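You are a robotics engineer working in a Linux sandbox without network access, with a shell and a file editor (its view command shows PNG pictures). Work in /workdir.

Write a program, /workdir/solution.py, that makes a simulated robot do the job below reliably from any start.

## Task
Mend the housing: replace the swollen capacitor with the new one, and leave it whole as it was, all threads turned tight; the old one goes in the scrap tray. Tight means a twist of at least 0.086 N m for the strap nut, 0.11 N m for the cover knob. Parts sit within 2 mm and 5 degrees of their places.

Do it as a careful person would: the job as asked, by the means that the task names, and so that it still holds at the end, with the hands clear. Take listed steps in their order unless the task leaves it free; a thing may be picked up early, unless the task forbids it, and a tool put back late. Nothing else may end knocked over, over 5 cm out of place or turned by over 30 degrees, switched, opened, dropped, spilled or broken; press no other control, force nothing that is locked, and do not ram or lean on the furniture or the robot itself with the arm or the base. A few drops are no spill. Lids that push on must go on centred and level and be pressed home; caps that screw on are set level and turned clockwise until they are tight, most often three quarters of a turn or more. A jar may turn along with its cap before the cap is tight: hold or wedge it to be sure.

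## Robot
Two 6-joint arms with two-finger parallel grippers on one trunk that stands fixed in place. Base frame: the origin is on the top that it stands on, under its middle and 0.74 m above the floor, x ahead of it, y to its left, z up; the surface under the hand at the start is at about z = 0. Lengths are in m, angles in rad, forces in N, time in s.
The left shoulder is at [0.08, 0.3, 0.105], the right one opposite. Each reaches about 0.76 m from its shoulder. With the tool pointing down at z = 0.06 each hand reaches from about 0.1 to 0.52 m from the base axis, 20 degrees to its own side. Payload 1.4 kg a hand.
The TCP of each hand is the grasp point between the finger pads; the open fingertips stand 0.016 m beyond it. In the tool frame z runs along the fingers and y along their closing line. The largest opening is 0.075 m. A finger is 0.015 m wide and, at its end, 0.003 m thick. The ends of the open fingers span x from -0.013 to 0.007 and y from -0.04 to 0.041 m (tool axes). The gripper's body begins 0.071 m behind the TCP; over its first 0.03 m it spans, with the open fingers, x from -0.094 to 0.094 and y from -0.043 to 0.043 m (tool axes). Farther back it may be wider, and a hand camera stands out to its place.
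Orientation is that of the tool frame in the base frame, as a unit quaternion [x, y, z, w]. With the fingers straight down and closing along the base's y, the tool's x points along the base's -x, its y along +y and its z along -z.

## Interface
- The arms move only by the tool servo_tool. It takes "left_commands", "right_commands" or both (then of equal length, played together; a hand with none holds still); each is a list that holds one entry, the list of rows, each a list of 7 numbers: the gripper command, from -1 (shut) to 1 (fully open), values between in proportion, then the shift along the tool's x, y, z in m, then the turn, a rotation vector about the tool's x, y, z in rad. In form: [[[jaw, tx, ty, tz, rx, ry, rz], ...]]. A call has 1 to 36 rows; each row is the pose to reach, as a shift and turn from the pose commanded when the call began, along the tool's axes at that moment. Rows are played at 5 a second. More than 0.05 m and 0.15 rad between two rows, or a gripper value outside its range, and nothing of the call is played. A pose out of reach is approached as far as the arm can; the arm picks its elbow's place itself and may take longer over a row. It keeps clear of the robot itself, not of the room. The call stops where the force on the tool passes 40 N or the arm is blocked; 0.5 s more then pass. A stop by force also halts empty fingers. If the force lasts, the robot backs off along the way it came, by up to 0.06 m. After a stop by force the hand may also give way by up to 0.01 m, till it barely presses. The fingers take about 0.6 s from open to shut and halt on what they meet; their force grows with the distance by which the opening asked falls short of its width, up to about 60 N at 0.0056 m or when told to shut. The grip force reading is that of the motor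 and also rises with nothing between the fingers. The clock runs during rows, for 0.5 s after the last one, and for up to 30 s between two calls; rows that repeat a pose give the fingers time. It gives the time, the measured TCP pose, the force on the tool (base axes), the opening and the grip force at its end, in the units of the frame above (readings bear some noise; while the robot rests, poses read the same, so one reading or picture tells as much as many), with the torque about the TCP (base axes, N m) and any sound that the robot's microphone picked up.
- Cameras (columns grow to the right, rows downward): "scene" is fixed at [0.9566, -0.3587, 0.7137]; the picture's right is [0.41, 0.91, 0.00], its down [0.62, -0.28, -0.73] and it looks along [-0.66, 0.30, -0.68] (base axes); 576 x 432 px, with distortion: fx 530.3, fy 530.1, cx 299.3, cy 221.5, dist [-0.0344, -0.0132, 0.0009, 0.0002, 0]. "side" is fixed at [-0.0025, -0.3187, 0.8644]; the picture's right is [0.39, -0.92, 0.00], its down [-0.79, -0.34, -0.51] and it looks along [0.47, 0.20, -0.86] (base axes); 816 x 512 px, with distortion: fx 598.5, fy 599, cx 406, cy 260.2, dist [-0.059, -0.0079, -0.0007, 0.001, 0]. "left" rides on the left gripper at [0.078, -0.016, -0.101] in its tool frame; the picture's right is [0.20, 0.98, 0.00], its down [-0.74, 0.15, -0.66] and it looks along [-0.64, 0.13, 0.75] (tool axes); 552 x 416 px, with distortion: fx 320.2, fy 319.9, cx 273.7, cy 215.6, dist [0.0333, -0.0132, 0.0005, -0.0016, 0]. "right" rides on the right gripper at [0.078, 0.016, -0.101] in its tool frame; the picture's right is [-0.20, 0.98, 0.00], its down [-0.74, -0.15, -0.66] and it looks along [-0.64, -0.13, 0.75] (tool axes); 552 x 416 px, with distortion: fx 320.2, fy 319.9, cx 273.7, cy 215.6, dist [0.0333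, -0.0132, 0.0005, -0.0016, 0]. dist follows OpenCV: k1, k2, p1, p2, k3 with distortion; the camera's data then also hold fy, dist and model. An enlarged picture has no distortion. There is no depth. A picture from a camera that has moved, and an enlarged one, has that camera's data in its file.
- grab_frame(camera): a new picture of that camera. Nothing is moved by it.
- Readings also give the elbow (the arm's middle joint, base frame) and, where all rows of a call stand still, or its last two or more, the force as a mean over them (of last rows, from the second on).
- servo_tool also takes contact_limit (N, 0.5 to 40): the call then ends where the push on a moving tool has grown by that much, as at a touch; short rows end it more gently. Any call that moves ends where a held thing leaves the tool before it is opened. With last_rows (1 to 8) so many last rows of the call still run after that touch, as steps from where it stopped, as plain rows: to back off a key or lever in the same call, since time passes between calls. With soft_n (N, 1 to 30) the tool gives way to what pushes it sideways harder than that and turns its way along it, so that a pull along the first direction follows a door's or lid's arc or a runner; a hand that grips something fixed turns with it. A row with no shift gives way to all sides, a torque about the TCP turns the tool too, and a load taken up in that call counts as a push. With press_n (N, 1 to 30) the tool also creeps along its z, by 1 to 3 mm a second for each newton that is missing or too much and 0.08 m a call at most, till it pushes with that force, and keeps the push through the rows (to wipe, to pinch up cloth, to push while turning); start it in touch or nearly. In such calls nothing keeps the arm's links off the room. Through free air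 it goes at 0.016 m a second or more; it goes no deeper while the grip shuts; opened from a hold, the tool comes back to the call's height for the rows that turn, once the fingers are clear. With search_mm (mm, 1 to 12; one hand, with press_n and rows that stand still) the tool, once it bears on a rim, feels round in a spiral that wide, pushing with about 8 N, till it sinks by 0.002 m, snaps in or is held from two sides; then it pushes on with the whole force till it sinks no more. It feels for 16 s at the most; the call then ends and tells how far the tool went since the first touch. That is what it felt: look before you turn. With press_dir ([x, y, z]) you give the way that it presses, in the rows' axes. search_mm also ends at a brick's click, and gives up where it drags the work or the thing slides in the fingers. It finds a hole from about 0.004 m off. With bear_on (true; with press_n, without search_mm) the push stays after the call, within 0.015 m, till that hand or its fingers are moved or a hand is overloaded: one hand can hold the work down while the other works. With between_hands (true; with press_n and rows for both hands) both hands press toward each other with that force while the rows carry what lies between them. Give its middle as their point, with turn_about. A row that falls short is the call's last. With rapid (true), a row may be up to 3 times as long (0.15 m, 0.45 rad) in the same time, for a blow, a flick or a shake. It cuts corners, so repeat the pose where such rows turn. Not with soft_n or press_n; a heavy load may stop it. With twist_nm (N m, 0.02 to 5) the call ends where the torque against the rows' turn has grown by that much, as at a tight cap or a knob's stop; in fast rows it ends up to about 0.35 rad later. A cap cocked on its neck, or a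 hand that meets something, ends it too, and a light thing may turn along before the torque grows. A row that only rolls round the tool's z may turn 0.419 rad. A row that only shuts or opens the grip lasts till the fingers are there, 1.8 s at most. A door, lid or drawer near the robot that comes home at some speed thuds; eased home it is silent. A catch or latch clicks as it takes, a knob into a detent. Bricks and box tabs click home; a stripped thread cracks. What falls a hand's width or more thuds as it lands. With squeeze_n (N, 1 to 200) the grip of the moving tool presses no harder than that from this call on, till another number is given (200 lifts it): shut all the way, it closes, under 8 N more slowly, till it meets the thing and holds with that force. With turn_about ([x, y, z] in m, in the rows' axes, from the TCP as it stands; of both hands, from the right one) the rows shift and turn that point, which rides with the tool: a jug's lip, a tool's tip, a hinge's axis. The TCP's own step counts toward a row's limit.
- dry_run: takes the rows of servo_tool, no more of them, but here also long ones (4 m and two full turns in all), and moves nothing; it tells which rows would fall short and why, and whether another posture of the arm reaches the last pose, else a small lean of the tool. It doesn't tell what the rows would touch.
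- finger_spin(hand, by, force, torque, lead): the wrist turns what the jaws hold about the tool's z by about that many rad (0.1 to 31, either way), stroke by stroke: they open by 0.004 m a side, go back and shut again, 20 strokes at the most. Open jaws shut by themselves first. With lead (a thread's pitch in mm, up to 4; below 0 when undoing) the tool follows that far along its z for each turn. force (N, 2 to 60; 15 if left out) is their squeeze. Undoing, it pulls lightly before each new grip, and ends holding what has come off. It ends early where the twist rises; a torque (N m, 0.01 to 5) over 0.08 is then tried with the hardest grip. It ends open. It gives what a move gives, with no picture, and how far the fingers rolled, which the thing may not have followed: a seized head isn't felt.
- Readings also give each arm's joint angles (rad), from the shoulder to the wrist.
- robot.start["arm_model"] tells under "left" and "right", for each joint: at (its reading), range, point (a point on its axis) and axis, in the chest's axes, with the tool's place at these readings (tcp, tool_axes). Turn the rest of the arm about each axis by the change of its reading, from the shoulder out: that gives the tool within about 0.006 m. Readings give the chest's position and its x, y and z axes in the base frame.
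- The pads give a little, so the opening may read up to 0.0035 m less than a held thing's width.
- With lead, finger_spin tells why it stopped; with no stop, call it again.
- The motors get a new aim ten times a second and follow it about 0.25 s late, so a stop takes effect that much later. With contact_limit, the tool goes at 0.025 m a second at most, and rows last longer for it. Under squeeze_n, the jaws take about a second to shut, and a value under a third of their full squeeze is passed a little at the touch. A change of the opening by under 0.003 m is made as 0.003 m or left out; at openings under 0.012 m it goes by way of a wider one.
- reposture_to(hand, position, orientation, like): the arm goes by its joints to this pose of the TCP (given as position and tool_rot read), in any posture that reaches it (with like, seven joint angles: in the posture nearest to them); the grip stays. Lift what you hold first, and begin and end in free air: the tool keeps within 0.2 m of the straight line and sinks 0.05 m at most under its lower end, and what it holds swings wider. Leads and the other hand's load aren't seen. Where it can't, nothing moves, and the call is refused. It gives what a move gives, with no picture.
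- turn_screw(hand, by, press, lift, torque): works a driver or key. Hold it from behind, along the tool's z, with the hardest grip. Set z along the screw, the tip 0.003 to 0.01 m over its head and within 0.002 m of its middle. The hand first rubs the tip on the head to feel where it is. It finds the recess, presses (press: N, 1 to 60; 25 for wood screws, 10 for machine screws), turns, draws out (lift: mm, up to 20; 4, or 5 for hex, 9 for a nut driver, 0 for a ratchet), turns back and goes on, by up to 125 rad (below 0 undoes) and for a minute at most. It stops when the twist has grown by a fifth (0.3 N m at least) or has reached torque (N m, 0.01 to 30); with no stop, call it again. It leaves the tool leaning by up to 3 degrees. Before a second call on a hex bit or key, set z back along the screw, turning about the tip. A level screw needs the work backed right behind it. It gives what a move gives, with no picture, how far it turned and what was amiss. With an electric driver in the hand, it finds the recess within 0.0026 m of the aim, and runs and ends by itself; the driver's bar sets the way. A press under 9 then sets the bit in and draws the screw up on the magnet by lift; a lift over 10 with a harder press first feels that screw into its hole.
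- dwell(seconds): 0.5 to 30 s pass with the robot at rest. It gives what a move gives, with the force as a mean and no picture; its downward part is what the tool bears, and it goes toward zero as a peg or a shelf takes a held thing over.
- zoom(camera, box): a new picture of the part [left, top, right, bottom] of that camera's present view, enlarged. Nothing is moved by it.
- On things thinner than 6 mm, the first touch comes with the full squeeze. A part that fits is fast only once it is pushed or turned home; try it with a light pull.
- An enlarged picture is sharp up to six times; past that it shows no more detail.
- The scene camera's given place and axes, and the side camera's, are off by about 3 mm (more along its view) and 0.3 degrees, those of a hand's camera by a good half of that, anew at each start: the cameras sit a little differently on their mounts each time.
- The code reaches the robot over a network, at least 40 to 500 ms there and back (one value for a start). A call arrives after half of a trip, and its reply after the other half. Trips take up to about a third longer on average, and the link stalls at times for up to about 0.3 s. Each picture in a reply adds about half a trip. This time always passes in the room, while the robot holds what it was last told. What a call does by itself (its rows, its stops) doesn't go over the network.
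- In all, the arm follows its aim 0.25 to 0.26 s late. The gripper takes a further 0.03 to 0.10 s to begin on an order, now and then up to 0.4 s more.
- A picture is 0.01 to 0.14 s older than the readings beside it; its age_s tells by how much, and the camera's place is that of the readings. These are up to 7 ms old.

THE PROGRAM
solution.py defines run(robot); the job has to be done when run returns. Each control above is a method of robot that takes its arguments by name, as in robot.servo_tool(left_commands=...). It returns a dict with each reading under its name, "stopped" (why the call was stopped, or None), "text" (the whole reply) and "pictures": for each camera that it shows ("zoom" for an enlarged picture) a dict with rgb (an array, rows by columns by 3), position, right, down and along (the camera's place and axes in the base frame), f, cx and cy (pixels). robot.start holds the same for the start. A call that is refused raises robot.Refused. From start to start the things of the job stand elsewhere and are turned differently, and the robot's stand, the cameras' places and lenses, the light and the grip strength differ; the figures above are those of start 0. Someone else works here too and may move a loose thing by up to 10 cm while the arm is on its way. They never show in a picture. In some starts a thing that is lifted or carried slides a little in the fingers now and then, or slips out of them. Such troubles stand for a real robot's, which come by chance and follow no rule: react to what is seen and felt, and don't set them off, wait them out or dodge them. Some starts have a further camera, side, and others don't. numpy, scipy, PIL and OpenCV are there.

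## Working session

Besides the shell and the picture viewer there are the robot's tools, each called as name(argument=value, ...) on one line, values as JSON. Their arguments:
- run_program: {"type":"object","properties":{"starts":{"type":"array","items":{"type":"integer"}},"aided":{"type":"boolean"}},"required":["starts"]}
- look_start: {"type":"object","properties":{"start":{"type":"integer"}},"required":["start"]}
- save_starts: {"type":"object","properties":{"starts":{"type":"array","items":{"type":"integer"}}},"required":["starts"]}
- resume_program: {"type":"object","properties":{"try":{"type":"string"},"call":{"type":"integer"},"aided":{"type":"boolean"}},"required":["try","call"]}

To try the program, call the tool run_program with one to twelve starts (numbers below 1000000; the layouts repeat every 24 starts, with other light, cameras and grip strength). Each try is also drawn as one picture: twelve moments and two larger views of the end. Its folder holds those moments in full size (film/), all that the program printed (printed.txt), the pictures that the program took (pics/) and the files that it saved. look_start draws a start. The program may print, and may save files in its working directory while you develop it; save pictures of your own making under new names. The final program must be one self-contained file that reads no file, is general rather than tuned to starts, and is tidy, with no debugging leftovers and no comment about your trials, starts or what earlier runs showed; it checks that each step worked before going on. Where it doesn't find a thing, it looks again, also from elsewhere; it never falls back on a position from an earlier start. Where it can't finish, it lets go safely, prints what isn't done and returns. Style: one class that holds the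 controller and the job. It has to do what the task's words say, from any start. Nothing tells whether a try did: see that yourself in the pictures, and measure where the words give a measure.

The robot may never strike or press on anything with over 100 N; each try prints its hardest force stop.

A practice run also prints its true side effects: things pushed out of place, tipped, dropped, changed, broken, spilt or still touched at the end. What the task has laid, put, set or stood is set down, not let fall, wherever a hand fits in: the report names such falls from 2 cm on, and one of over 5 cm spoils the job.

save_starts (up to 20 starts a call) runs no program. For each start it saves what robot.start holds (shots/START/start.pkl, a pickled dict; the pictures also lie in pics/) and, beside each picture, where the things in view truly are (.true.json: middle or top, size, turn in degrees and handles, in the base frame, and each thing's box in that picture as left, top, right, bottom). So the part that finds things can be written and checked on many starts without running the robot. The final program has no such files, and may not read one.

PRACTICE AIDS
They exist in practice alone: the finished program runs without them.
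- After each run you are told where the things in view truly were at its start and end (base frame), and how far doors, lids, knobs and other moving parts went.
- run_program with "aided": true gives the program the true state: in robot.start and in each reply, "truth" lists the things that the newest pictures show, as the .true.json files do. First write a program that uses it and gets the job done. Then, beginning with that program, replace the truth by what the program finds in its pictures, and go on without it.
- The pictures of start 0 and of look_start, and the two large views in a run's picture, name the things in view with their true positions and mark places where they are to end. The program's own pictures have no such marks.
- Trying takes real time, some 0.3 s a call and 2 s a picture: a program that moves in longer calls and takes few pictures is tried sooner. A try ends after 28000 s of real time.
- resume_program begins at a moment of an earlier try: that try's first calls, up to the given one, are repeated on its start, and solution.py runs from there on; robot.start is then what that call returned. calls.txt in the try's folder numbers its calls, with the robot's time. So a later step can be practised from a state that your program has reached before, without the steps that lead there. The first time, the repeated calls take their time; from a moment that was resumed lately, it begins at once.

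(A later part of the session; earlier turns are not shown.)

```bash
cd /workdir; cat src/e_control.py src/f_plan.py
```

```text
# ------------------------------------------------------------------ the job

class Unfinished(Exception):
    """The job cannot go on."""


class Mishap(Exception):
    """A step went wrong and may be tried again."""


# What the readings miss, and where the housing stands: joint offsets, joint flex per N m, play of the base joint,
# shift and turn of the hand's camera, and the housing's x, y and yaw.
FIX_GUESS = np.r_[np.zeros(6), np.array([0.05, 0.12, 0.3, 1.1, -0.12]) * DEG, np.zeros(9)]
FIX_DOUBT = np.r_[np.array([1.5, 1.5, 1.5, 2, 2, 3, 0.03, 0.05, 0.1, 0.3, 0.05]) * DEG, [0.3 * MM] * 3, [0.15 * DEG] * 3, 4 * MM, 4 * MM, 3]
SLACK = np.array([3.5, 6.5, 9, 5.5, 2, 4]) * 1e-3  # how far each joint trails its command
ROLLS = np.array([0, 0.5, -0.5, 1, -1, 1.3, -1.3, 1.55, -1.55, 1.8, -1.8])  # yaws of the hand from the outward direction
WIDE = 0.075
# Where a part is tried, round the place at which its seat is seen.
PROBES = [CENTRE] + [radius * MM * level(turn * 2 * np.pi / count) for radius, count in ((1.1, 6), (2.1, 9)) for turn in range(count)]


class Job:
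    def __init__(self, robot):
        self.robot = robot
        self.reading = robot.start
        self.arms = {side: self.read_arm(side) for side in ("left", "right")}
        self.arm = self.arms["right"]
        self.things = {}
        self.held = None
        self.sightings = []
        self.reserved = {}
        self.cells = lattice((0.15, 0), 0.7, 0.005)
        self.bare = np.zeros(len(self.cells), bool)
        self.yaw_known = False

    # -------------------------------------------------------------- readings

    def read_arm(self, side):
        start = self.robot.start
        model = start["arm_model"][side]
        chest = pose(start["chest position"], np.array(start["chest axes"], float).T)
        limits = np.array(model["range"])[JOINTS]
        tool = pose(model["tcp"], Rotation.from_matrix(np.array(model["tool_axes"]).T).as_matrix())
        arm = SimpleNamespace(side=side, at=np.array(model["at"])[JOINTS], low=limits[:, 0], high=limits[:, 1],
                              points=carry(chest, np.array(model["point"])[JOINTS]), tool=chest @ tool,
                              axes=unit(np.array(model["axis"])[JOINTS]) @ chest[:3, :3].T, lens=make_view(start["pictures"][side]),
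                              jaw=1.0, sense=0.0, lead=np.zeros(6), guess=FIX_GUESS.copy(), fix=FIX_GUESS.copy())
        arm.mount = inverse(self.read_pose(arm)) @ arm.lens.pose
        arm.skin = hand_skin(arm.mount)
        return arm

    def value(self, name, arm=None):
        return np.asarray(self.reading[f"{(arm or self.arm).side}_{name}"], float)

    def joints(self, arm=None):
        return self.value("joint angles", arm)[JOINTS]

    def gap(self):
        return float(self.value("finger_gap"))

    def read_pose(self, arm=None):
        arm = arm or self.arm
        return pose(self.value("position", arm), chain(arm, self.joints(arm))[0][:3, :3])

    def fine_joints(self):
        """The joint readings, refined by the finer reading of the hand's position."""
        q = self.joints()
        tool, points, axes = chain(self.arm, q)
        return q + np.linalg.pinv(jacobian(tool[:3, 3], points, axes)[:3], 0.05) @ (self.value("position") - tool[:3, 3])

    def bending(self, q, sense):
        """How the first eleven corrections act on the joint angles."""
        torques = gravity_torques(*chain(self.arm, q))
        return np.c_[np.eye(6), np.diag(torques)[:, 1:5], np.eye(6)[0] * sense]

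    def true_chain(self, q, sense=0.0):
        return chain(self.arm, q + self.bending(q, sense) @ self.arm.fix[:11])

    def true_pose(self, q, read, sense):
        return self.true_chain(q, sense)[0] @ inverse(chain(self.arm, q)[0]) @ read

    def tool(self):
        """Where the hand truly is, as far as is known."""
        return self.true_pose(self.joints(), self.read_pose(), self.arm.sense)

    def camera_mount(self):
        return nudged(self.arm.mount, self.arm.fix[11:17])

    def housing(self):
        x, y, yaw = self.arm.fix[17:]
        return upright((x, y, 0), yaw)

    def outward(self, point):
        return heading(point - self.arm.points[0])

    def reach(self, points, arm=None):
        """How far points lie from the arm's base, seen from above."""
        return np.linalg.norm((points - (arm or self.arm).points[0])[..., :2], axis=-1)

    def joints_for(self, goal, near=None, margin=0.04):
        """The joint readings at which the hand truly is at goal, or None."""
        arm, q = self.arm, near
        if near is None:
            out, q = self.outward(goal[:3, 3]), arm.at.copy()
            q[0] += arm.axes[0, 2] * wrap(out - self.outward(arm.tool[:3, 3]))
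            q[5] += np.sign(arm.axes[5, 2]) * wrap(facing(goal) - out)
            if not arm.low[5] - 0.5 < q[5] < arm.high[5] + 0.5:
                return None
        for _ in range(2):
            error = self.bending(q, arm.sense) @ arm.fix[:11]
            q = solve_joints(SimpleNamespace(**{**vars(arm), "at": arm.at - error}), goal, q, margin)
            if q is None:
                break
        return q

    # -------------------------------------------------------------- learning the arm's errors

    def note(self, view, place, information, flat=False):
        """Take a sighting of the housing, or of something flat on the table, into the arm's corrections."""
        turn = np.kron(np.eye(2), view.pose[:3, :3])
        self.sightings.append(SimpleNamespace(q=view.q, sense=view.sense, read=view.read, flat=flat,
                                              seen=inverse(view.pose) @ place, information=turn.T @ information @ turn))
        self.calibrate(view.q)
        self.place_view(view)
        return view.pose @ self.sightings[-1].seen

    def calibrate(self, near):
        """Fit the corrections to all sightings, trusting most the recent ones from postures like this one."""
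        arm = self.arm
        for _ in range(3):
            normal = np.diag(1 / FIX_DOUBT ** 2)
            target = normal @ (arm.guess - arm.fix)
            for age, sighting in enumerate(self.sightings[::-1]):
                tool, points, axes = self.true_chain(sighting.q, sighting.sense)
                tool = tool @ inverse(chain(arm, sighting.q)[0]) @ sighting.read
                camera = tool @ self.camera_mount()
                place = camera @ sighting.seen
                by_joints = jacobian(place[:3, 3], points, axes)
                by_turn = jacobian(place[:3, 3], camera[:3, 3], tool[:3, :3].T)
                rates = np.c_[by_joints @ self.bending(sighting.q, sighting.sense), np.r_[tool[:3, :3], np.zeros((3, 3))], by_turn,
                              -np.eye(6)[:, [0, 1, 5]] * (not sighting.flat)]
                turn = np.kron(np.eye(2), camera[:3, :3])
                spread = np.linalg.inv(turn @ sighting.information @ turn.T + 1e-3 * np.eye(6))
                slack = (0.01 + min(0.09, 0.3 * np.abs(sighting.q - near).max() + 0.02 * age)) * DEG
                doubt = [1, 1, 0.4 * MM, 0.3 * DEG, 0.3 * DEG, 10] if sighting.flat else [0.1 * MM] * 3 + [0.1 * DEG] * 3
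                weight = np.linalg.inv(spread + by_joints @ by_joints.T * slack ** 2 + np.diag(doubt) ** 2)
                error = difference(flattened(place) if sighting.flat else self.housing(), place)
                sighting.misfit = error @ weight @ error
                weight /= 1 + sighting.misfit / 60
                normal += rates.T @ weight @ rates
                target += rates.T @ weight @ error
            arm.fix += np.linalg.solve(normal, target)

    def move_housing(self, place):
        """Take it that the housing now stands at this place, and keep what its sightings have taught."""
        place = flattened(place)
        change = inverse(self.housing()) @ place
        for sighting in self.sightings:
            if not sighting.flat:
                sighting.seen = sighting.seen @ change
        step = np.r_[place[:2, 3], heading(place[:3, 0])] - self.arm.fix[17:]
        self.arm.guess[17:] += step
        self.arm.fix[17:] += step

    # -------------------------------------------------------------- moving

    def command(self, rows, bound=False, **options):
        """Play rows, and keep track of how far each joint's command leads the joint; bound: something holds the hand."""
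        arm, before = self.arm, self.fine_joints()
        aim = chain(arm, before + arm.lead)[0] @ pose(rows[-1][1:4], rot(rows[-1][4:]))
        self.reading = self.robot.servo_tool(**{f"{arm.side}_commands": [rows]}, **options)
        after, stopped = self.fine_joints(), self.reading["stopped"]
        arm.sense = float(np.clip(arm.sense + (after[0] - before[0]) / 0.003, -1, 1))
        aimed = None if stopped else solve_joints(arm, aim, after, -0.1)
        arm.lead = np.zeros(6) if aimed is None else aimed - after
        if not bound:
            arm.lead = np.clip(arm.lead, -SLACK, SLACK)
        if self.held and self.gap() < 0.4 * self.held.width:
            raise Mishap(f"the {self.let_fall().name} slipped out of the fingers")
        if stopped and "twist_nm" not in options:
            raise Mishap(f"a move was cut short: {stopped}")
        return stopped

    def play(self, path, jaw=None, **options):
        """Move through these joint readings, taking up the joints' slack, after setting the jaw if that is given."""
        arm, rows, stopped = self.arm, [], None
        last, lead, poses = self.fine_joints(), np.clip(arm.lead, -SLACK, SLACK), []
        for q in path:
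            lead, last = np.clip(lead + 1.5 * (q - last), -SLACK, SLACK), q
            poses.append(chain(arm, np.clip(q + lead, arm.low, arm.high))[0])
        if jaw is not None:
            arm.jaw, rows = jaw, [[jaw, 0, 0, 0, 0, 0, 0]]
        while (poses or rows) and not stopped:
            origin, last, turn = inverse(chain(arm, self.fine_joints() + arm.lead)[0]), np.eye(4), np.zeros(3)
            while poses:
                step = difference(origin @ poses[0], last)
                count = int(max(np.linalg.norm(step[:3]) / 0.048, np.linalg.norm(step[3:]) / (0.44 if "rapid" in options else 0.148))) + 1
                if len(rows) + count > 36:
                    break
                for k in range(count):
                    row = nudged(last, step * (k + 1) / count)
                    turn = unwound(rotvec(row), turn)
                    rows.append([arm.jaw, *row[:3, 3].tolist(), *turn.tolist()])
                last = origin @ poses.pop(0)
            stopped, rows = self.command(rows, **options), []
        return stopped

    def straight(self, goal, pace=0.03, start=None, near=None, margin=0.005):
        """Joint readings along a straight line to goal, or None where the arm cannot follow it."""
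        start, near = (self.tool(), self.joints()) if start is None else (start, near)
        step = difference(goal, start)
        count = int(max(np.linalg.norm(step[:3]) / pace, np.linalg.norm(step[3:]) / min(0.13, 20 * pace))) + 1
        path = []
        for k in range(count):
            near = self.joints_for(nudged(start, step * (k + 1) / count), near, margin)
            if near is None:
                return None
            path.append(near)
        return path

    def slide(self, goal, pace=0.02, **options):
        path = self.straight(goal, pace)
        if path is None:
            raise Mishap("a place is out of the arm's reach")
        return self.play(path, **options)

    def settle(self, goal, tolerance=0.5 * MM, tries=3):
        """Creep to goal until the hand rests within tolerance of it."""
        for _ in range(tries):
            error = difference(goal, self.tool())
            if np.linalg.norm(error[:3]) + 0.03 * np.linalg.norm(error[3:]) < tolerance:
                break
            self.slide(goal, 0.01)

    def sweep(self, q0, q1):
        """Joint readings in even steps from one posture to another."""
        fine = [chain(self.arm, q0 + (q1 - q0) * share)[0] for share in np.linspace(0, 1, 9)]
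        steps = np.array([difference(b, a) for a, b in zip(fine, fine[1:])])
        length = max(np.linalg.norm(steps[:, :3], axis=1).max() / 0.04, np.linalg.norm(steps[:, 3:], axis=1).max() / 0.13)
        count = int(max(8 * length, np.abs(q1 - q0).max() / 0.16)) + 1
        return [q0 + (q1 - q0) * (k + 1) / count for k in range(count)]

    def set_jaw(self, opening=None, **options):
        """Open the fingers to this width, or shut them."""
        self.play([], jaw_for(opening), **options)

    # -------------------------------------------------------------- planning moves

    def place(self, thing):
        frames = {"table": lambda: np.eye(4), "housing": self.housing, "hand": self.tool}
        return frames[thing.holder]() @ thing.local

    def middle(self, thing):
        return carry(self.place(thing), thing.kind.middle)

    def home(self, thing):
        return self.housing() @ thing.seat

    def solids(self, thing, place=None):
        place = self.place(thing) if place is None else place
        return [(place @ local, size) for local, size in thing.kind.solids]

    def foot(self, arm):
        x, y, _ = arm.points[0] / MM
        return [brick(x, y, 80, 200, 0, 12), drum(x, y, 55, 0, 160)]

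    def links(self, arm):
        return [(pose(point), np.array([LINK])) for point in link_points(chain(arm, self.joints(arm))[1])]

    def obstacles(self, ignored=None):
        """All that the working arm has to keep clear of; its own foot comes first."""
        idle = next(arm for arm in self.arms.values() if arm is not self.arm)
        hand = [(self.read_pose(idle) @ place, size) for place, size in (brick(-5, 0, 215, 140, -160, -35), brick(-20, 0, 85, 120, -35, 25))]
        things = [thing for thing in self.things.values() if thing.holder != "hand" and thing is not ignored]
        return self.foot(self.arm) + self.foot(idle) + self.links(idle) + hand + MAST + [solid for thing in things for solid in self.solids(thing)]

    def hand_points(self, opening):
        return self.arm.skin[:, :3] + self.arm.skin[:, 3:] * EY * opening / 2

    def room(self, q, points, solids):
        """At this posture, how far these points of the hand and the arm's links stay from the solids and from the table."""
        tool, joints, _ = self.true_chain(q)
        points = carry(tool, points)
        return np.array([min(clearance(points, solids), clearance(link_points(joints), solids[2:], LINK + 0.03) - LINK), points[:, 2].min()])

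    def access(self, goal, lift, opening, solids, margin):
        """Whether the hand can come to goal in a straight line from this shift off it."""
        points, need = self.hand_points(opening), (margin, 2.5 * MM)
        if carry(goal, points)[:, 2].min() < need[1] or clearance(carry(goal, points), solids, margin) < margin:
            return False
        q = self.joints_for(goal)
        path = None if q is None else self.straight(shifted(goal, lift), 0.015, goal, q, 0.03)
        return path is not None and all((self.room(step, points, solids) >= need).all() for step in [q] + path)

    def steepest(self, point, roll=0.0):
        """The most upright pose in which the hand comfortably reaches a point, or None."""
        out = self.outward(point)
        goals = (tool_down(point, out + roll, lean, out) for lean in np.arange(0, 1.5, 0.1))
        return next((goal for goal in goals if self.joints_for(goal, margin=0.06) is not None), None)

    def detours(self, q):
        """This posture, and some that lie above it or nearer to the arm's base."""
        tool = self.true_chain(q)[0]
        point, out = tool[:3, 3], self.outward(tool[:3, 3])
        roll, base, radius = wrap(facing(tool) - out), self.arm.points[0] * (1, 1, 0), self.reach(point)
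        places = [(radius, point[2] + 0.05), (min(radius, 0.5), 0.16), (min(radius, 0.45), 0.23), (0.25, 0.2), (0.3, 0.3), (0.28, 0.42)]
        goals = [self.steepest(base + distance * level(out) + height * EZ, np.clip(roll, -1.8, 1.8)) for distance, height in places]
        postures = [self.joints_for(goal) for goal in [shifted(tool, 0.03 * EZ)] + goals if goal is not None]
        return [q] + [posture for posture in postures if posture is not None]

    def route(self, end):
        """Joint readings along a clear way to this posture, or None."""
        start, solids, points = self.joints(), self.obstacles(), self.hand_points(self.gap())
        if self.held:
            points = np.vstack([points, carry(self.held.local, self.held.kind.skin)])
        ends = [(self.true_chain(q)[0][:3, 3], self.room(q, points, solids) - MM) for q in (start, end)]
        known = {}

        def free(q):
            tip = self.true_chain(q)[0][:3, 3]
            need = np.min([room + 0.2 * np.linalg.norm(tip - at) for at, room in ends] + [(0.016, 0.025)], axis=0)
            return (self.room(q, points, solids) >= need).all()

        def clear(a, b):
            if (id(a), id(b)) not in known:
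                known[id(a), id(b)] = a is b or all(map(free, np.linspace(a, b, 3 * len(self.sweep(a, b)) + 1)[1:]))
            return known[id(a), id(b)]

        ways = [(start, start, end, end)]
        if not clear(start, end):
            lasts = self.detours(end)
            ways = [(start, first, last, end) for first in self.detours(start) for last in lasts]
        for way in sorted(ways, key=lambda way: np.linalg.norm(np.diff(way, axis=0)[:, :5], axis=1).sum()):
            legs = [(a, b) for a, b in zip(way, way[1:]) if a is not b]
            if all(clear(*leg) for leg in legs):
                return [q for a, b in legs for q in self.sweep(a, b) + [b]][:-1]
        return None

    def travel(self, goal):
        end = self.joints_for(goal, margin=0.01)
        path = None if end is None else self.route(end)
        if path is None:
            raise Mishap("there is no clear way for the arm")
        self.play(path)

    def vantages(self, point, distance, rolls=ROLLS):
        """Poses from which the hand's camera looks down on a point from beyond the fingertips, the best first."""
        out, solids, options = self.outward(point), self.obstacles(), []
        for roll in rolls:
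            for lean in np.arange(0.0, 1.3, 0.12):
                goal = tool_down(point, out + roll, lean, out) @ pose((-0.005, 0, -distance))
                if self.access(goal, CENTRE, WIDE, solids, 0.02) and carry(goal, self.hand_points(WIDE))[:, 2].min() > 0.035:
                    options.append((unit((goal @ self.arm.mount)[:3, 3] - point)[2] - 0.06 * abs(roll), goal))
                    break
        return [goal for _, goal in sorted(options, key=lambda option: -option[0])]

    def spots(self, thing, near):
        """Bare places on the table where this thing can be left, the handiest first."""
        side = int(len(self.cells) ** 0.5)
        room = cv2.distanceTransform(self.bare.reshape(side, side).astype(np.uint8), cv2.DIST_L2, 5).ravel() * 0.005
        radius, span = np.linalg.norm(thing.kind.size[:2]) / 2 if thing.kind.period else thing.kind.size[0] / 2, self.reach(self.cells)
        usable = (room > radius + 0.012) & (span > 0.15) & (span < 0.5)
        points, room, span = self.cells[usable], room[usable], span[usable]
        for solid in self.obstacles(thing) + [solid for name, (_, solids) in self.reserved.items() if name != thing.name for solid in solids]:
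            room = np.min([room] + [distances(points + height * EZ, solid) for height in (0.002, 0.02, 0.07)], axis=0)
        room -= radius
        scores = 2 * room.clip(max=0.045) - np.linalg.norm(points - near * (1, 1, 0), axis=1) - 2 * (np.abs(span - 0.3) - 0.06).clip(0)
        return points[peaks(points, np.where(room > 0.014, scores, -np.inf), 0.03, -np.inf, 40)] if len(points) else points

    def resting(self, thing, turn, spot):
        """The place in which the thing, turned this way, rests with its middle over a spot."""
        middle = turn @ thing.kind.middle
        return pose(spot - np.r_[middle[:2], (thing.kind.skin @ turn[2]).min()], turn)

    def landings(self, thing, grip, up, spots, opening, margin=0.008):
        """Poses in which the hand can leave a thing that it holds at grip on these spots, with its own direction up pointing up."""
        solids, hand = self.obstacles(thing), raising(up) @ grip[:3, :3].T
        keep_clear = [points for name, (points, _) in self.reserved.items() if name != thing.name and len(points)]
        for spot in spots:
            for roll in ROLLS:
                turn = rot(EZ * (self.outward(spot) + roll - facing(hand))) @ raising(up)
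                place = self.resting(thing, turn, spot)
                if any(clearance(points, self.solids(thing, place)) < 0.012 for points in keep_clear):
                    break
                goal = place @ inverse(grip)
                if self.access(goal, self.backing(goal), opening, solids, margin):
                    yield goal

    def backing(self, goal):
        """The shift by which the hand draws back from a thing on the table."""
        return 0.042 * unit(EZ - 0.6 * goal[:3, 2])

    def holds(self, thing, place, leans=None):
        """Poses in which the hand holds an upright thing as it has to for fitting it."""
        point = carry(place, thing.kind.hold * EZ)
        yaws = heading(place[:3, 1]) + np.array([0, np.pi]) if thing.kind.period else self.outward(point) + ROLLS
        return (tip_at(point, yaw, lean) for lean in leans or thing.kind.leans for yaw in yaws)

    def fits_seat(self, thing, goal):
        """Whether the hand can bring the thing to its seat, or take it from there, in this pose."""
        lift = (thing.kind.entry + 0.008) * EZ
        return self.access(goal, lift, thing.kind.opening, self.obstacles(thing), 0.5 * MM)

    def turning_range(self, thing):
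        """The lean, and the first and last yaw, of the longest stroke that the hand can make round a thread."""
        point, solids = carry(self.home(thing), thing.kind.hold * EZ), self.obstacles(thing)
        yaws, best = self.outward(point) + np.linspace(-1.85, 1.85, 21), (0.5, None)
        for rank, lean in enumerate(thing.kind.leans):
            first = None
            for yaw in yaws:
                free = self.access(tip_at(point, yaw, lean), (thing.kind.entry + 0.008) * EZ, thing.kind.opening, solids, 0.5 * MM)
                first = (yaw if first is None else first) if free else None
                if free and yaw - first - 0.3 * rank > best[0]:
                    best = yaw - first - 0.3 * rank, (lean, first, yaw)
            if best[0] > 3.1:
                break
        if best[1] is None:
            raise Unfinished(f"the hand has no room to turn the {thing.name}")
        return best[1]

    def rough_grips(self, thing):
        """Ways to pick up a thing as it lies: pose, width and opening, with those first that let the hand stand it up."""
        place, kind, middle = self.place(thing), thing.kind, self.middle(thing)
        down, options = -place[:3, 2], []
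        across = unit(np.cross(EZ, down)) if abs(down[2]) < 0.8 else None
        if kind.period:
            axes = [(place[:3, k], kind.width if k == 0 else kind.size[k]) for k in range(3) if abs(place[2, k]) < 0.45]
        elif across is None:
            axes = [(level(self.outward(middle) + turn), kind.width) for turn in np.arange(4) * np.pi / 4]
        else:
            axes = [(across, kind.width), (down, kind.size[2])]
        for axis, width in axes:
            for yaw in heading(axis) + np.array([1, -1]) * np.pi / 2:
                for skew in np.array([0, 8, -8, 16, -16, 24, -24, 34, -34]) * DEG:
                    for lean in np.array([0, 10, 20, 28, 34, 40, 44, 47, 49, 51, 53]) * DEG:
                        for rise in (0.002, 0.005):
                            goal = tip_at(middle + rise * EZ, yaw + skew, lean) @ pose((0, 0, 0.003))
                            slant = np.arccos(goal[:3, 2] @ down)
                            cost = 0.1 * abs(slant - 40 * DEG) + 0.5 * (slant > 42 * DEG) + 0.3 * (slant > 42 * DEG) * lean + 2 * abs(skew) + 10 * rise
                            options.append((cost, goal, width, min(WIDE, width + 0.016 + 0.025 * abs(skew))))
        return [option[1:] for option in sorted(options, key=lambda option: option[0])]
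```

```bash
cd /workdir; cat src/g_find.py; cat dev/mix.py dev/off.py tmp/t1.py
```

```text
    # -------------------------------------------------------------- looking

    def look(self, point=None, radius=None):
        """A view from the hand, enlarged to this radius round a point if one is given, with the fingers masked."""
        side, lens = self.arm.side, self.arm.lens
        if point is None:
            picture = self.robot.grab_frame(camera=side)["pictures"][side]
        else:
            lens.pose = self.tool() @ self.camera_mount()
            half = max(radius * lens.focal[0] / np.linalg.norm(point - lens.pose[:3, 3]), lens.size[1] / 12)
            half = np.minimum(half * lens.size / lens.size[1], lens.size / 2)
            middle = np.clip(project(lens, point), half, lens.size - half)
            picture = self.robot.zoom(camera=side, box=[int(round(value)) for value in np.r_[middle - half, middle + half]])["pictures"]["zoom"]
        view = make_view(picture)
        view.q, view.sense, view.gap = self.joints(), self.arm.sense, self.gap()
        view.read = view.pose @ inverse(self.arm.mount)
        self.place_view(view)
        for solid in finger_solids(view.gap):
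            paint(view, view.blind, carry(view.tool, solid), 0.011 * view.focal[0])
        return view

    def place_view(self, view):
        view.tool = self.true_pose(view.q, view.read, view.sense)
        view.pose = view.tool @ self.camera_mount()

    def room_views(self):
        """A new view from each fixed camera, with the robot and the leaflet masked."""
        robot = MAST + [(place, 0.7 * size) for arm in self.arms.values() for place, size in self.links(arm)]
        cameras = [camera for camera in ("scene", "side") if camera in self.robot.start["pictures"]]
        return [masked(make_view(self.robot.grab_frame(camera=camera)["pictures"][camera]), robot) for camera in cameras]

    def without_decoys(self, view, thing):
        """The view with the leaflet and the other things of this one's colour masked."""
        others = [other for other in self.things.values() if other is not thing and other.sure and other.holder != "hand"
                  and other.kind.colour in (None, thing.kind.colour) and not (other.holder == "housing" and self.closed() and other.name != "knob")]
        return masked(view, [(place, size + 0.004) for other in others for place, size in self.solids(other)[:1 if other.kind is LEAFLET else None]])

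    def closed(self):
        return "cover" not in self.things or self.things["cover"].holder == "housing"

    def find_camera(self):
        """Find from the outline of the open fingers where the camera sits on the hand."""
        view = self.look(self.tool()[:3, 3], 0.045)
        view.pose, view.blind = self.arm.mount, np.zeros_like(view.blind)
        shape = finger_outline(view.gap)
        place, _ = slide_shape(view, shape, np.eye(4), 5 * MM)
        fit = fit_shape([view], shape, place, np.r_[[3 * MM] * 3, [1e-5] * 3], np.array([2, 1, 0.6, 0.5]) * MM, np.eye(4))
        if fit.support > 0.7:
            self.arm.guess[11:14] = self.arm.fix[11:14] = -fit.place[:3, 3]
        return fit.support > 0.7

    def map_table(self, views):
        """Add what these views show of the bare table to its map."""
        side = int(len(self.cells) ** 0.5)
        marks = [(self.middle(self.things[name]), 0.09) for name in ("housing", "tray") if name in self.things] + [(CENTRE, 0.08)]
        beside = np.any([np.linalg.norm((self.cells - point)[:, :2], axis=1) < radius for point, radius in marks], axis=0)
        for view in views:
            grey = cv2.GaussianBlur(view.image.mean(-1), (0, 0), 1)
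            even = np.hypot(*np.gradient(grey)) < 0.028
            bare = spot_values(view, cv2.medianBlur(tint(view, "wood"), 5) * even, self.cells, np.zeros((1, 2))) > 0.7
            bare = cv2.morphologyEx(bare.reshape(side, side).astype(np.uint8), cv2.MORPH_OPEN, np.ones((5, 5), np.uint8))
            regions = cv2.connectedComponents(bare, connectivity=4)[1].ravel()
            self.bare |= np.isin(regions, regions[beside & (regions > 0)])

    def survey(self, views):
        """Look in these views for the things that have not been found yet; gives the names of those still missing."""
        things = self.things
        for name, kind in (("housing", HOUSING), ("leaflet", LEAFLET), ("tray", TRAY), ("new capacitor", CAPACITOR), ("board", BOARD)):
            if name in things:
                continue
            thing = SimpleNamespace(name=name, kind=kind, holder="table", local=None, sure=kind is not CAPACITOR)
            seen = [self.without_decoys(view, thing) for view in views]
            if kind is LEAFLET and "housing" in things:
                thing.local = find_leaflet(views, self.middle(things["housing"]))
            elif kind is CAPACITOR:
                thing.local = next((pose(point) for point, score in find_patches(seen, kind) if score > 0.4), None)
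            elif kind is BOARD and "new capacitor" in things:
                thing.local = find_flat(seen, kind, self.middle(things["new capacitor"]), 0.16)
            elif kind in (HOUSING, TRAY):
                thing.local = find_flat(seen, kind)
            if thing.local is not None:
                things[name] = thing
        return [name for name in ("housing", "leaflet", "tray", "new capacitor") if name not in things]

    def sight_housing(self, reach=4 * MM, view=None):
        """Look at the housing and correct the arm by it; tells whether it is where it should be."""
        place, closed = self.housing(), self.closed()
        view = view or self.look(place[:3, 3] + 0.045 * EZ, 0.08 + reach)
        view = masked(view, [(at, size + 0.002) for at, size in self.solids(self.held)] if self.held else [])
        shape = closed_outline if closed else open_outline([name for name, thing in self.things.items() if thing.holder == "housing"])
        spread = np.r_[[0.01] * 3, 0.04, 0.04, 0.1]
        if closed or self.yaw_known:
            fit = fit_shape([view], shape, slide_shape(view, shape, place, reach)[0], spread, np.array([4 if closed else 3, 2, 1, 0.8]) * MM)
        else:
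            turns = [place @ upright(CENTRE, yaw) for yaw in np.arange(0, 2 * np.pi, 5 * DEG)]
            fit = recognise(view, shape, turns, reach, spread, np.array([3, 2, 1, 0.8]) * MM)
        if fit.support < (0.55 if closed else 0.7) or fit.count < 60:
            return False
        if not (closed or self.yaw_known):
            self.move_housing(upright(place[:3, 3], heading(fit.place[:3, 0])))
            cover = self.things["cover"]
            cover.seat = inverse(self.housing()) @ upright(self.housing()[:3, 3], heading(place[:3, 0])) @ cover.seat
            self.yaw_known = True
        elif len(self.sightings) > 4 and np.linalg.norm(difference(fit.place, place)[:2]) > 5 * MM:
            self.move_housing(fit.place)
        self.note(view, fit.place, fit.information)
        return True

    def check_housing(self):
        """Make sure of the housing's place, and find it again if it has been moved."""
        if self.sight_housing() or self.sight_housing(0.025):
            return
        housing = self.things["housing"]
        housing.sure = False
        raise Mishap("the housing is not where it was")

    def sight(self, thing, reach=6 * MM):
        """Look at a thing on the table and take up its place; tells whether it is still there."""
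        place, kind = self.place(thing), thing.kind
        view = self.look(self.middle(thing), kind.size.max() * 0.6 + 0.012)
        erect = place[2, 2] > 0.9999
        spread = np.r_[0.006, 0.006, 0.0008, 1e-3, 1e-3, 0.1] if erect else np.r_[0.003, 0.003, 0.002, 0.04, 0.04, 0.06]
        fit = recognise(view, kind.outline, [place], reach, spread, np.array([2.5, 1.5, 1, 0.7]) * MM)
        if not self.plausible(view, kind, fit):
            return False
        thing.local = upright(fit.place[:3, 3], heading(fit.place[:3, 0])) if erect else fit.place
        return True

    def plausible(self, view, kind, fit):
        """Whether a fit has enough edges, and the thing's colour within them."""
        place, size = kind.solids[-1]
        pixels = project(view, carry(fit.place, skin((place, 0.7 * size), size.max() / 4)))
        seen = in_sight(view, pixels)
        return fit.support > 0.6 and fit.count > 20 and seen.any() and sample(tint(view, kind.colour), pixels[seen]).mean() > 0.15

    def sight_held(self, view=None, strict=True):
        """See how the thing lies in the fingers."""
        thing, kind = self.held, self.held.kind
        view = view or self.look(self.middle(thing), kind.size.max() * 0.6 + 0.012)
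        local = SimpleNamespace(**{**vars(view), "pose": self.camera_mount()})
        fits = [fit_shape([local], kind.outline, thing.local, np.r_[2 * MM, 0.5 * MM, 0.8 * MM, 0.02, 0.03, 0.02], np.array([2, 1.2, 0.8, 0.6]) * MM)]
        if fits[0].support < 0.85:
            pads = np.array([0, 0, 0.01])
            for turn in (0, 0.15, -0.15, 0.35, -0.35, 0.6, -0.6):
                place = slide_shape(local, kind.outline, pose(pads, rot(EY * turn)) @ pose(-pads) @ thing.local, 8 * MM)[0]
                fits.append(fit_shape([local], kind.outline, place, np.r_[4 * MM, 1.5 * MM, 4 * MM, 0.08, 0.12, 0.08], np.array([3, 2, 1, 0.6]) * MM))
            fits[0].support += 0.08
        fit = max(fits, key=lambda entry: entry.support * (entry.count > 20))
        if fit.support > 0.6:
            thing.local = fit.place
        return fit.support > 0.6

    def sight_flat(self, thing, view, reach):
        """Take up the place of the tray or the board from a view of the hand, and correct the arm by it."""
        place = self.place(thing)
        turns = [place @ upright(CENTRE, yaw) for yaw in np.arange(0, np.pi, 9 * DEG)]
        fit = recognise(view, thing.kind.outline, turns, reach, np.r_[0.01, 0.01, 0.005, 0.02, 0.02, 0.1], np.array([6, 4, 2, 1.5]) * MM)
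        if fit.support < 0.6 or fit.count < 60:
            return False
        thing.local = flattened(self.note(view, fit.place, fit.information, flat=True))
        return True

    def spot(self, thing, point):
        """Look for a thing, lying in any way, round this point."""
        kind, wide = thing.kind, self.look()
        board = self.things.get("board")
        if board and np.linalg.norm(self.middle(board) - point) < 0.13:
            self.sight_flat(board, wide, 0.025)
        for foot, _ in find_patches([self.without_decoys(wide, thing)], kind, point, 0.14)[:3]:
            if kind is TRAY:
                thing.local = upright(foot)
                if self.sight_flat(thing, wide, 0.04):
                    return True
                continue
            view = self.look(foot + kind.middle[2] * EZ, kind.size.max() * 0.6 + 0.02)
            middle = foot + kind.middle[2] * EZ
            places = [pose(middle - turn @ kind.middle, turn) for turn in postures(kind)]
            fit = recognise(view, kind.outline, places, 0.3 * kind.size.max() + 0.004, np.r_[0.01, 0.01, 0.006, 0.15, 0.15, 0.15], np.array([3, 2, 1.5, 1, 0.7]) * MM)
            if self.plausible(view, kind, fit):
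                yaw = heading(fit.place[:3, 0]) if kind.period else heading(thing.local[:3, 0])
                thing.local = upright(fit.place[:3, 3], yaw) if fit.place[2, 2] > 0.98 else fit.place
                return True
        return False

    def clues(self, thing):
        """Places at which to look for a thing, the likeliest first."""
        last = self.middle(thing) * (1, 1, 0)
        yield last
        for region in ((last, 0.2), ((0.15, 0), 0.7)):
            yield from (point for point, _ in find_patches([self.without_decoys(view, thing) for view in self.room_views()], thing.kind, *region)[:2])
        yield from (last + 0.1 * level(turn) for turn in np.arange(6) * np.pi / 3)

    def locate(self, thing):
        """Find a thing on the table with the hand's camera, wherever it has got to."""
        if not self.held:
            self.set_jaw(WIDE)
        for point in self.clues(thing):
            for goal in self.vantages(point + 0.01 * EZ, 0.13 if thing.kind.size.max() > 0.1 else 0.1)[:1]:
                self.travel(goal)
                if self.spot(thing, point):
                    thing.sure = True
                    return
        raise Unfinished(f"the {thing.name} cannot be found")


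# ---- development only
import pickle, time
np.set_printoptions(precision=2, suppress=True, linewidth=170)
def thing(r,name):
    for t in r.get('truth') or []:
        if t['name']==name: return t
class Proxy:
    def __init__(s,robot): s.r=robot; s.start=robot.start; s.Refused=robot.Refused; s.n=0
    def __getattr__(s,k):
        f=getattr(s.r,k)
        def g(**a):
            s.n+=1; return f(**a)
        return g
def slim(v): return {k:x for k,x in vars(v).items() if k not in('image','slopes')}
class Dev(Job):
    def __init__(s,robot,resume=None):
        s.views=[]; s.calls=[]; s.truth={}; s.tag=''; robot=Proxy(robot); s.t0=time.time()
        if resume:
            d=pickle.load(open('/workdir/runs/%s.ck'%resume,'rb')); robot.start=d.pop('start'); robot.n=d.pop('n'); vars(s).update(d); s.robot=robot
        else: super().__init__(robot)
    def checkpoint(s,name):
        d={k:v for k,v in vars(s).items() if k not in('robot','views','calls','t0')}
        pickle.dump(dict(d,start=s.robot.start,n=s.robot.n),open(name+'.ck','wb')); print('CHECKPOINT',name,'call',s.robot.n,'t',s.reading['t'],'real %.0f'%(time.time()-s.t0))
    def look(s,*a,**k):
        v=super().look(*a,**k); v.tag=s.tag; v.n=len(s.views); v.t=s.reading['t']; v.housing=s.housing(); s.views.append(v); return v
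    def command(s,rows,bound=False,**o):
        r=super().command(rows,bound,**o)
        s.calls.append(dict(n=s.robot.n,rows=rows,o=o,tag=s.tag,tool=s.tool(),lead=s.arm.lead,housing=s.housing(),rd={k:v for k,v in s.reading.items() if k not in('pictures',)}))
        return r
    def peek(s,*names,cam='scene'):
        r=s.robot.grab_frame(camera=cam)
        for t in r.get('truth') or []: s.truth[t['name']]=t
        for n in names:
            t=thing(r,n); print('   truth',n,t and (t['centre'],t['yaw'],t['tilt']))
        return r
    def show(s,tag=''):
        r=s.reading;h=s.arm.side; T=inverse(s.housing())@s.tool()
        print(tag,'t',r['t'],'p',T[:3,3]*1000,'F',r[h+'_wrist_force'],'Tq',r[h+'_wrist_torque'],'gap',r[h+'_finger_gap'],r[h+'_grip_force'],r['stopped'] or '',[l for l in r['text'].split('\n') if not l.startswith(('left_','right_','chest','t:','right joints','left joints','stopped'))] or '')
    def save(s):
        pickle.dump(dict(views=[slim(v) for v in s.views],calls=s.calls,arm=s.arm,sightings=s.sightings,truth=s.truth),open('log.pkl','wb'))
"""offline helpers: exec(open('dev/off.py').read())"""
import sys,pickle,glob,json,time
exec(''.join(open(f).read() for f in sorted(glob.glob('/workdir/src/[a-d]_*.py'))))
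np.set_printoptions(precision=2, suppress=True, linewidth=170)
def toolof(rd,h): return pose(rd[h+'_position'],Rotation.from_quat(rd[h+'_tool_rot']).as_matrix())
def blindfingers(v,M,gap,grow=0.002):
    for s in finger_solids(gap):
        P=carry(M,s); L=carry(inverse(v.pose),P)
        paint(v,v.blind,P,grow*v.focal[0]/0.13)
def draw(v,shape=None,place=None,s=2,col=(0,255,0),im=None,blind=True):
    if im is None:
        im=v.rgb.copy()
        if blind: im[v.blind>0]=(im[v.blind>0]*0.7+[40,0,40]).astype(np.uint8)
        im=cv2.resize(im,None,fx=s,fy=s,interpolation=cv2.INTER_CUBIC)
    if shape is not None:
        for u in trace(v,shape,place)[1]: cv2.circle(im,tuple(np.round(((u+.5)*s-.5)*16).astype(int)),14,col,-1,cv2.LINE_AA,4)
    return im
def mont(ims,n,f='/workdir/tmp/a.png',scale=1):
    h=max(i.shape[0] for i in ims); w=max(i.shape[1] for i in ims)
    M=np.zeros((h*((len(ims)+n-1)//n),w*n,3),np.uint8)
    for k,i in enumerate(ims): M[k//n*h:k//n*h+i.shape[0],k%n*w:k%n*w+i.shape[1]]=i
    if scale!=1: M=cv2.resize(M,None,fx=scale,fy=scale,interpolation=cv2.INTER_AREA)
    cv2.imwrite(f,M[...,::-1])
def tune(items,shape,PD,keys,spread,its=4,reach=.0008,sd=1.0):
    """items: list of [view,place]; refines PD and the places"""
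    P0=dict(PD)
    for it in range(its):
        n=len(keys); A=np.eye(n)/sd**2; b=np.array([P0[k]-PD[k] for k in keys])/sd**2; back=[]; allg=[]
        for v,pl in items:
            rates,gaps,cl,gr=measure_edges(v,shape,pl,reach); X0=trace(v,shape,pl)[0]; D=[]
            H=np.zeros((n+6,n+6)); r=np.zeros(n+6)
            for k in keys:
                PD[k]+=1e-5; X1=trace(v,shape,pl)[0]; PD[k]-=1e-5
                if len(X1)!=len(X0) or len(gaps)==0: break
                D.append(((X1-X0)*rates[:,:3]).sum(1)/1e-5)
            else:
                no=np.hypot(.4*gr,.0001); Jm=np.c_[np.array(D).T,rates]; w=cl/(1+(gaps/no/2)**2)**2/no**2/4
                H=Jm.T@(Jm*w[:,None]); r=Jm.T@(gaps*w); allg.append(gaps[cl>.5])
            H[n:,n:]+=np.diag(1/np.square(spread)); Hi=np.linalg.inv(H[n:,n:]); K=H[:n,n:]@Hi
            A+=H[:n,:n]-K@H[n:,:n]; b+=r[:n]-K@r[n:]; back.append((Hi,H[n:,:n],r[n:]))
        d=np.linalg.solve(A,b)
        for k,x in zip(keys,d): PD[k]+=x
        for item,(Hi,B,r) in zip(items,back): item[1]=nudged(item[1],Hi@(r-B@d))
        print('median gap %.3f'%(np.median(np.abs(np.concatenate(allg)))*1000),{k:round(float(PD[k]),2) for k in keys})
    print('sd',dict(zip(keys,np.sqrt(np.diag(np.linalg.inv(A))).round(2).tolist())))
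def load(run):
    d=pickle.load(open(glob.glob(f'/workdir/runs/{run}/log.pkl')[0],'rb')); V=[]
    for x in d['views']:
        v=SimpleNamespace(**x); v.image=cv2.GaussianBlur(np.log(v.rgb.astype(np.float32)+16),(0,0),0.9); V.append(v)
    d['views']=V; return SimpleNamespace(**d)
def label(im,t):
    im=np.ascontiguousarray(im).copy(); cv2.putText(im,str(t),(4,18),0,0.6,(0,255,255),2); return im
def truths(k):
    T={}
    for f in glob.glob(f'/workdir/shots/{k}/pics/*.true.json'):
        for t in json.load(open(f))['things']: T[t['name']]=t
    return T
exec(open('dev/off.py').read()); exec(''.join(open(f).read() for f in sorted(glob.glob('src/[e-z]_*.py'))))
DEBUG=[]
class R:
    def grab_frame(s,camera): return s.start
def job(k,side=True):
    r=R(); r.start=pickle.load(open(f'shots/{k}/start.pkl','rb'))
    if not side: r.start['pictures'].pop('side')
    return Job(r)
NAMES={'housing':('brown switch housing',1e-9),'leaflet':('switch housing leaflet',360),'tray':('scrap tray',180),'new capacitor':('new capacitor',1e-9),'board':('spares board',180)}
if __name__=='__main__':
  side=int(sys.argv[1]); ims=[]
  for k in range(int(sys.argv[2]),int(sys.argv[3])):
    t0=time.time(); j=job(k,side); T=truths(k); V=j.room_views(); out=''
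    miss=j.survey(V)
    for n,(tn,per) in NAMES.items():
        if n not in j.things: out+=f' {n} NONE'
        elif tn in T:
            P=j.things[n].local; e=np.linalg.norm(P[:2,3]-T[tn]['centre'][:2])*1000; a=wrap(heading(P[:3,0])/DEG-T[tn]['yaw'],per)
            if e>24 or abs(a)>6: out+=f' {n} {e:.0f} {a:.0f}'
    if out: print(k,side,out,round(DEBUG[-1],2),flush=True)
    j.map_table(V); n=int(len(j.cells)**.5); im=np.dstack([j.bare.reshape(n,n)*200]*3).astype(np.uint8)
    for t in j.things.values():
        for so in j.solids(t): im[(distances(j.cells+.005*EZ,so)<0.002).reshape(n,n)]=(255,0,0)
    ims.append(label(im[::-1,::-1],k))
  print(np.sort(DEBUG))
  mont(ims,8,f'/workdir/tmp/m{side}.png',.8)
```

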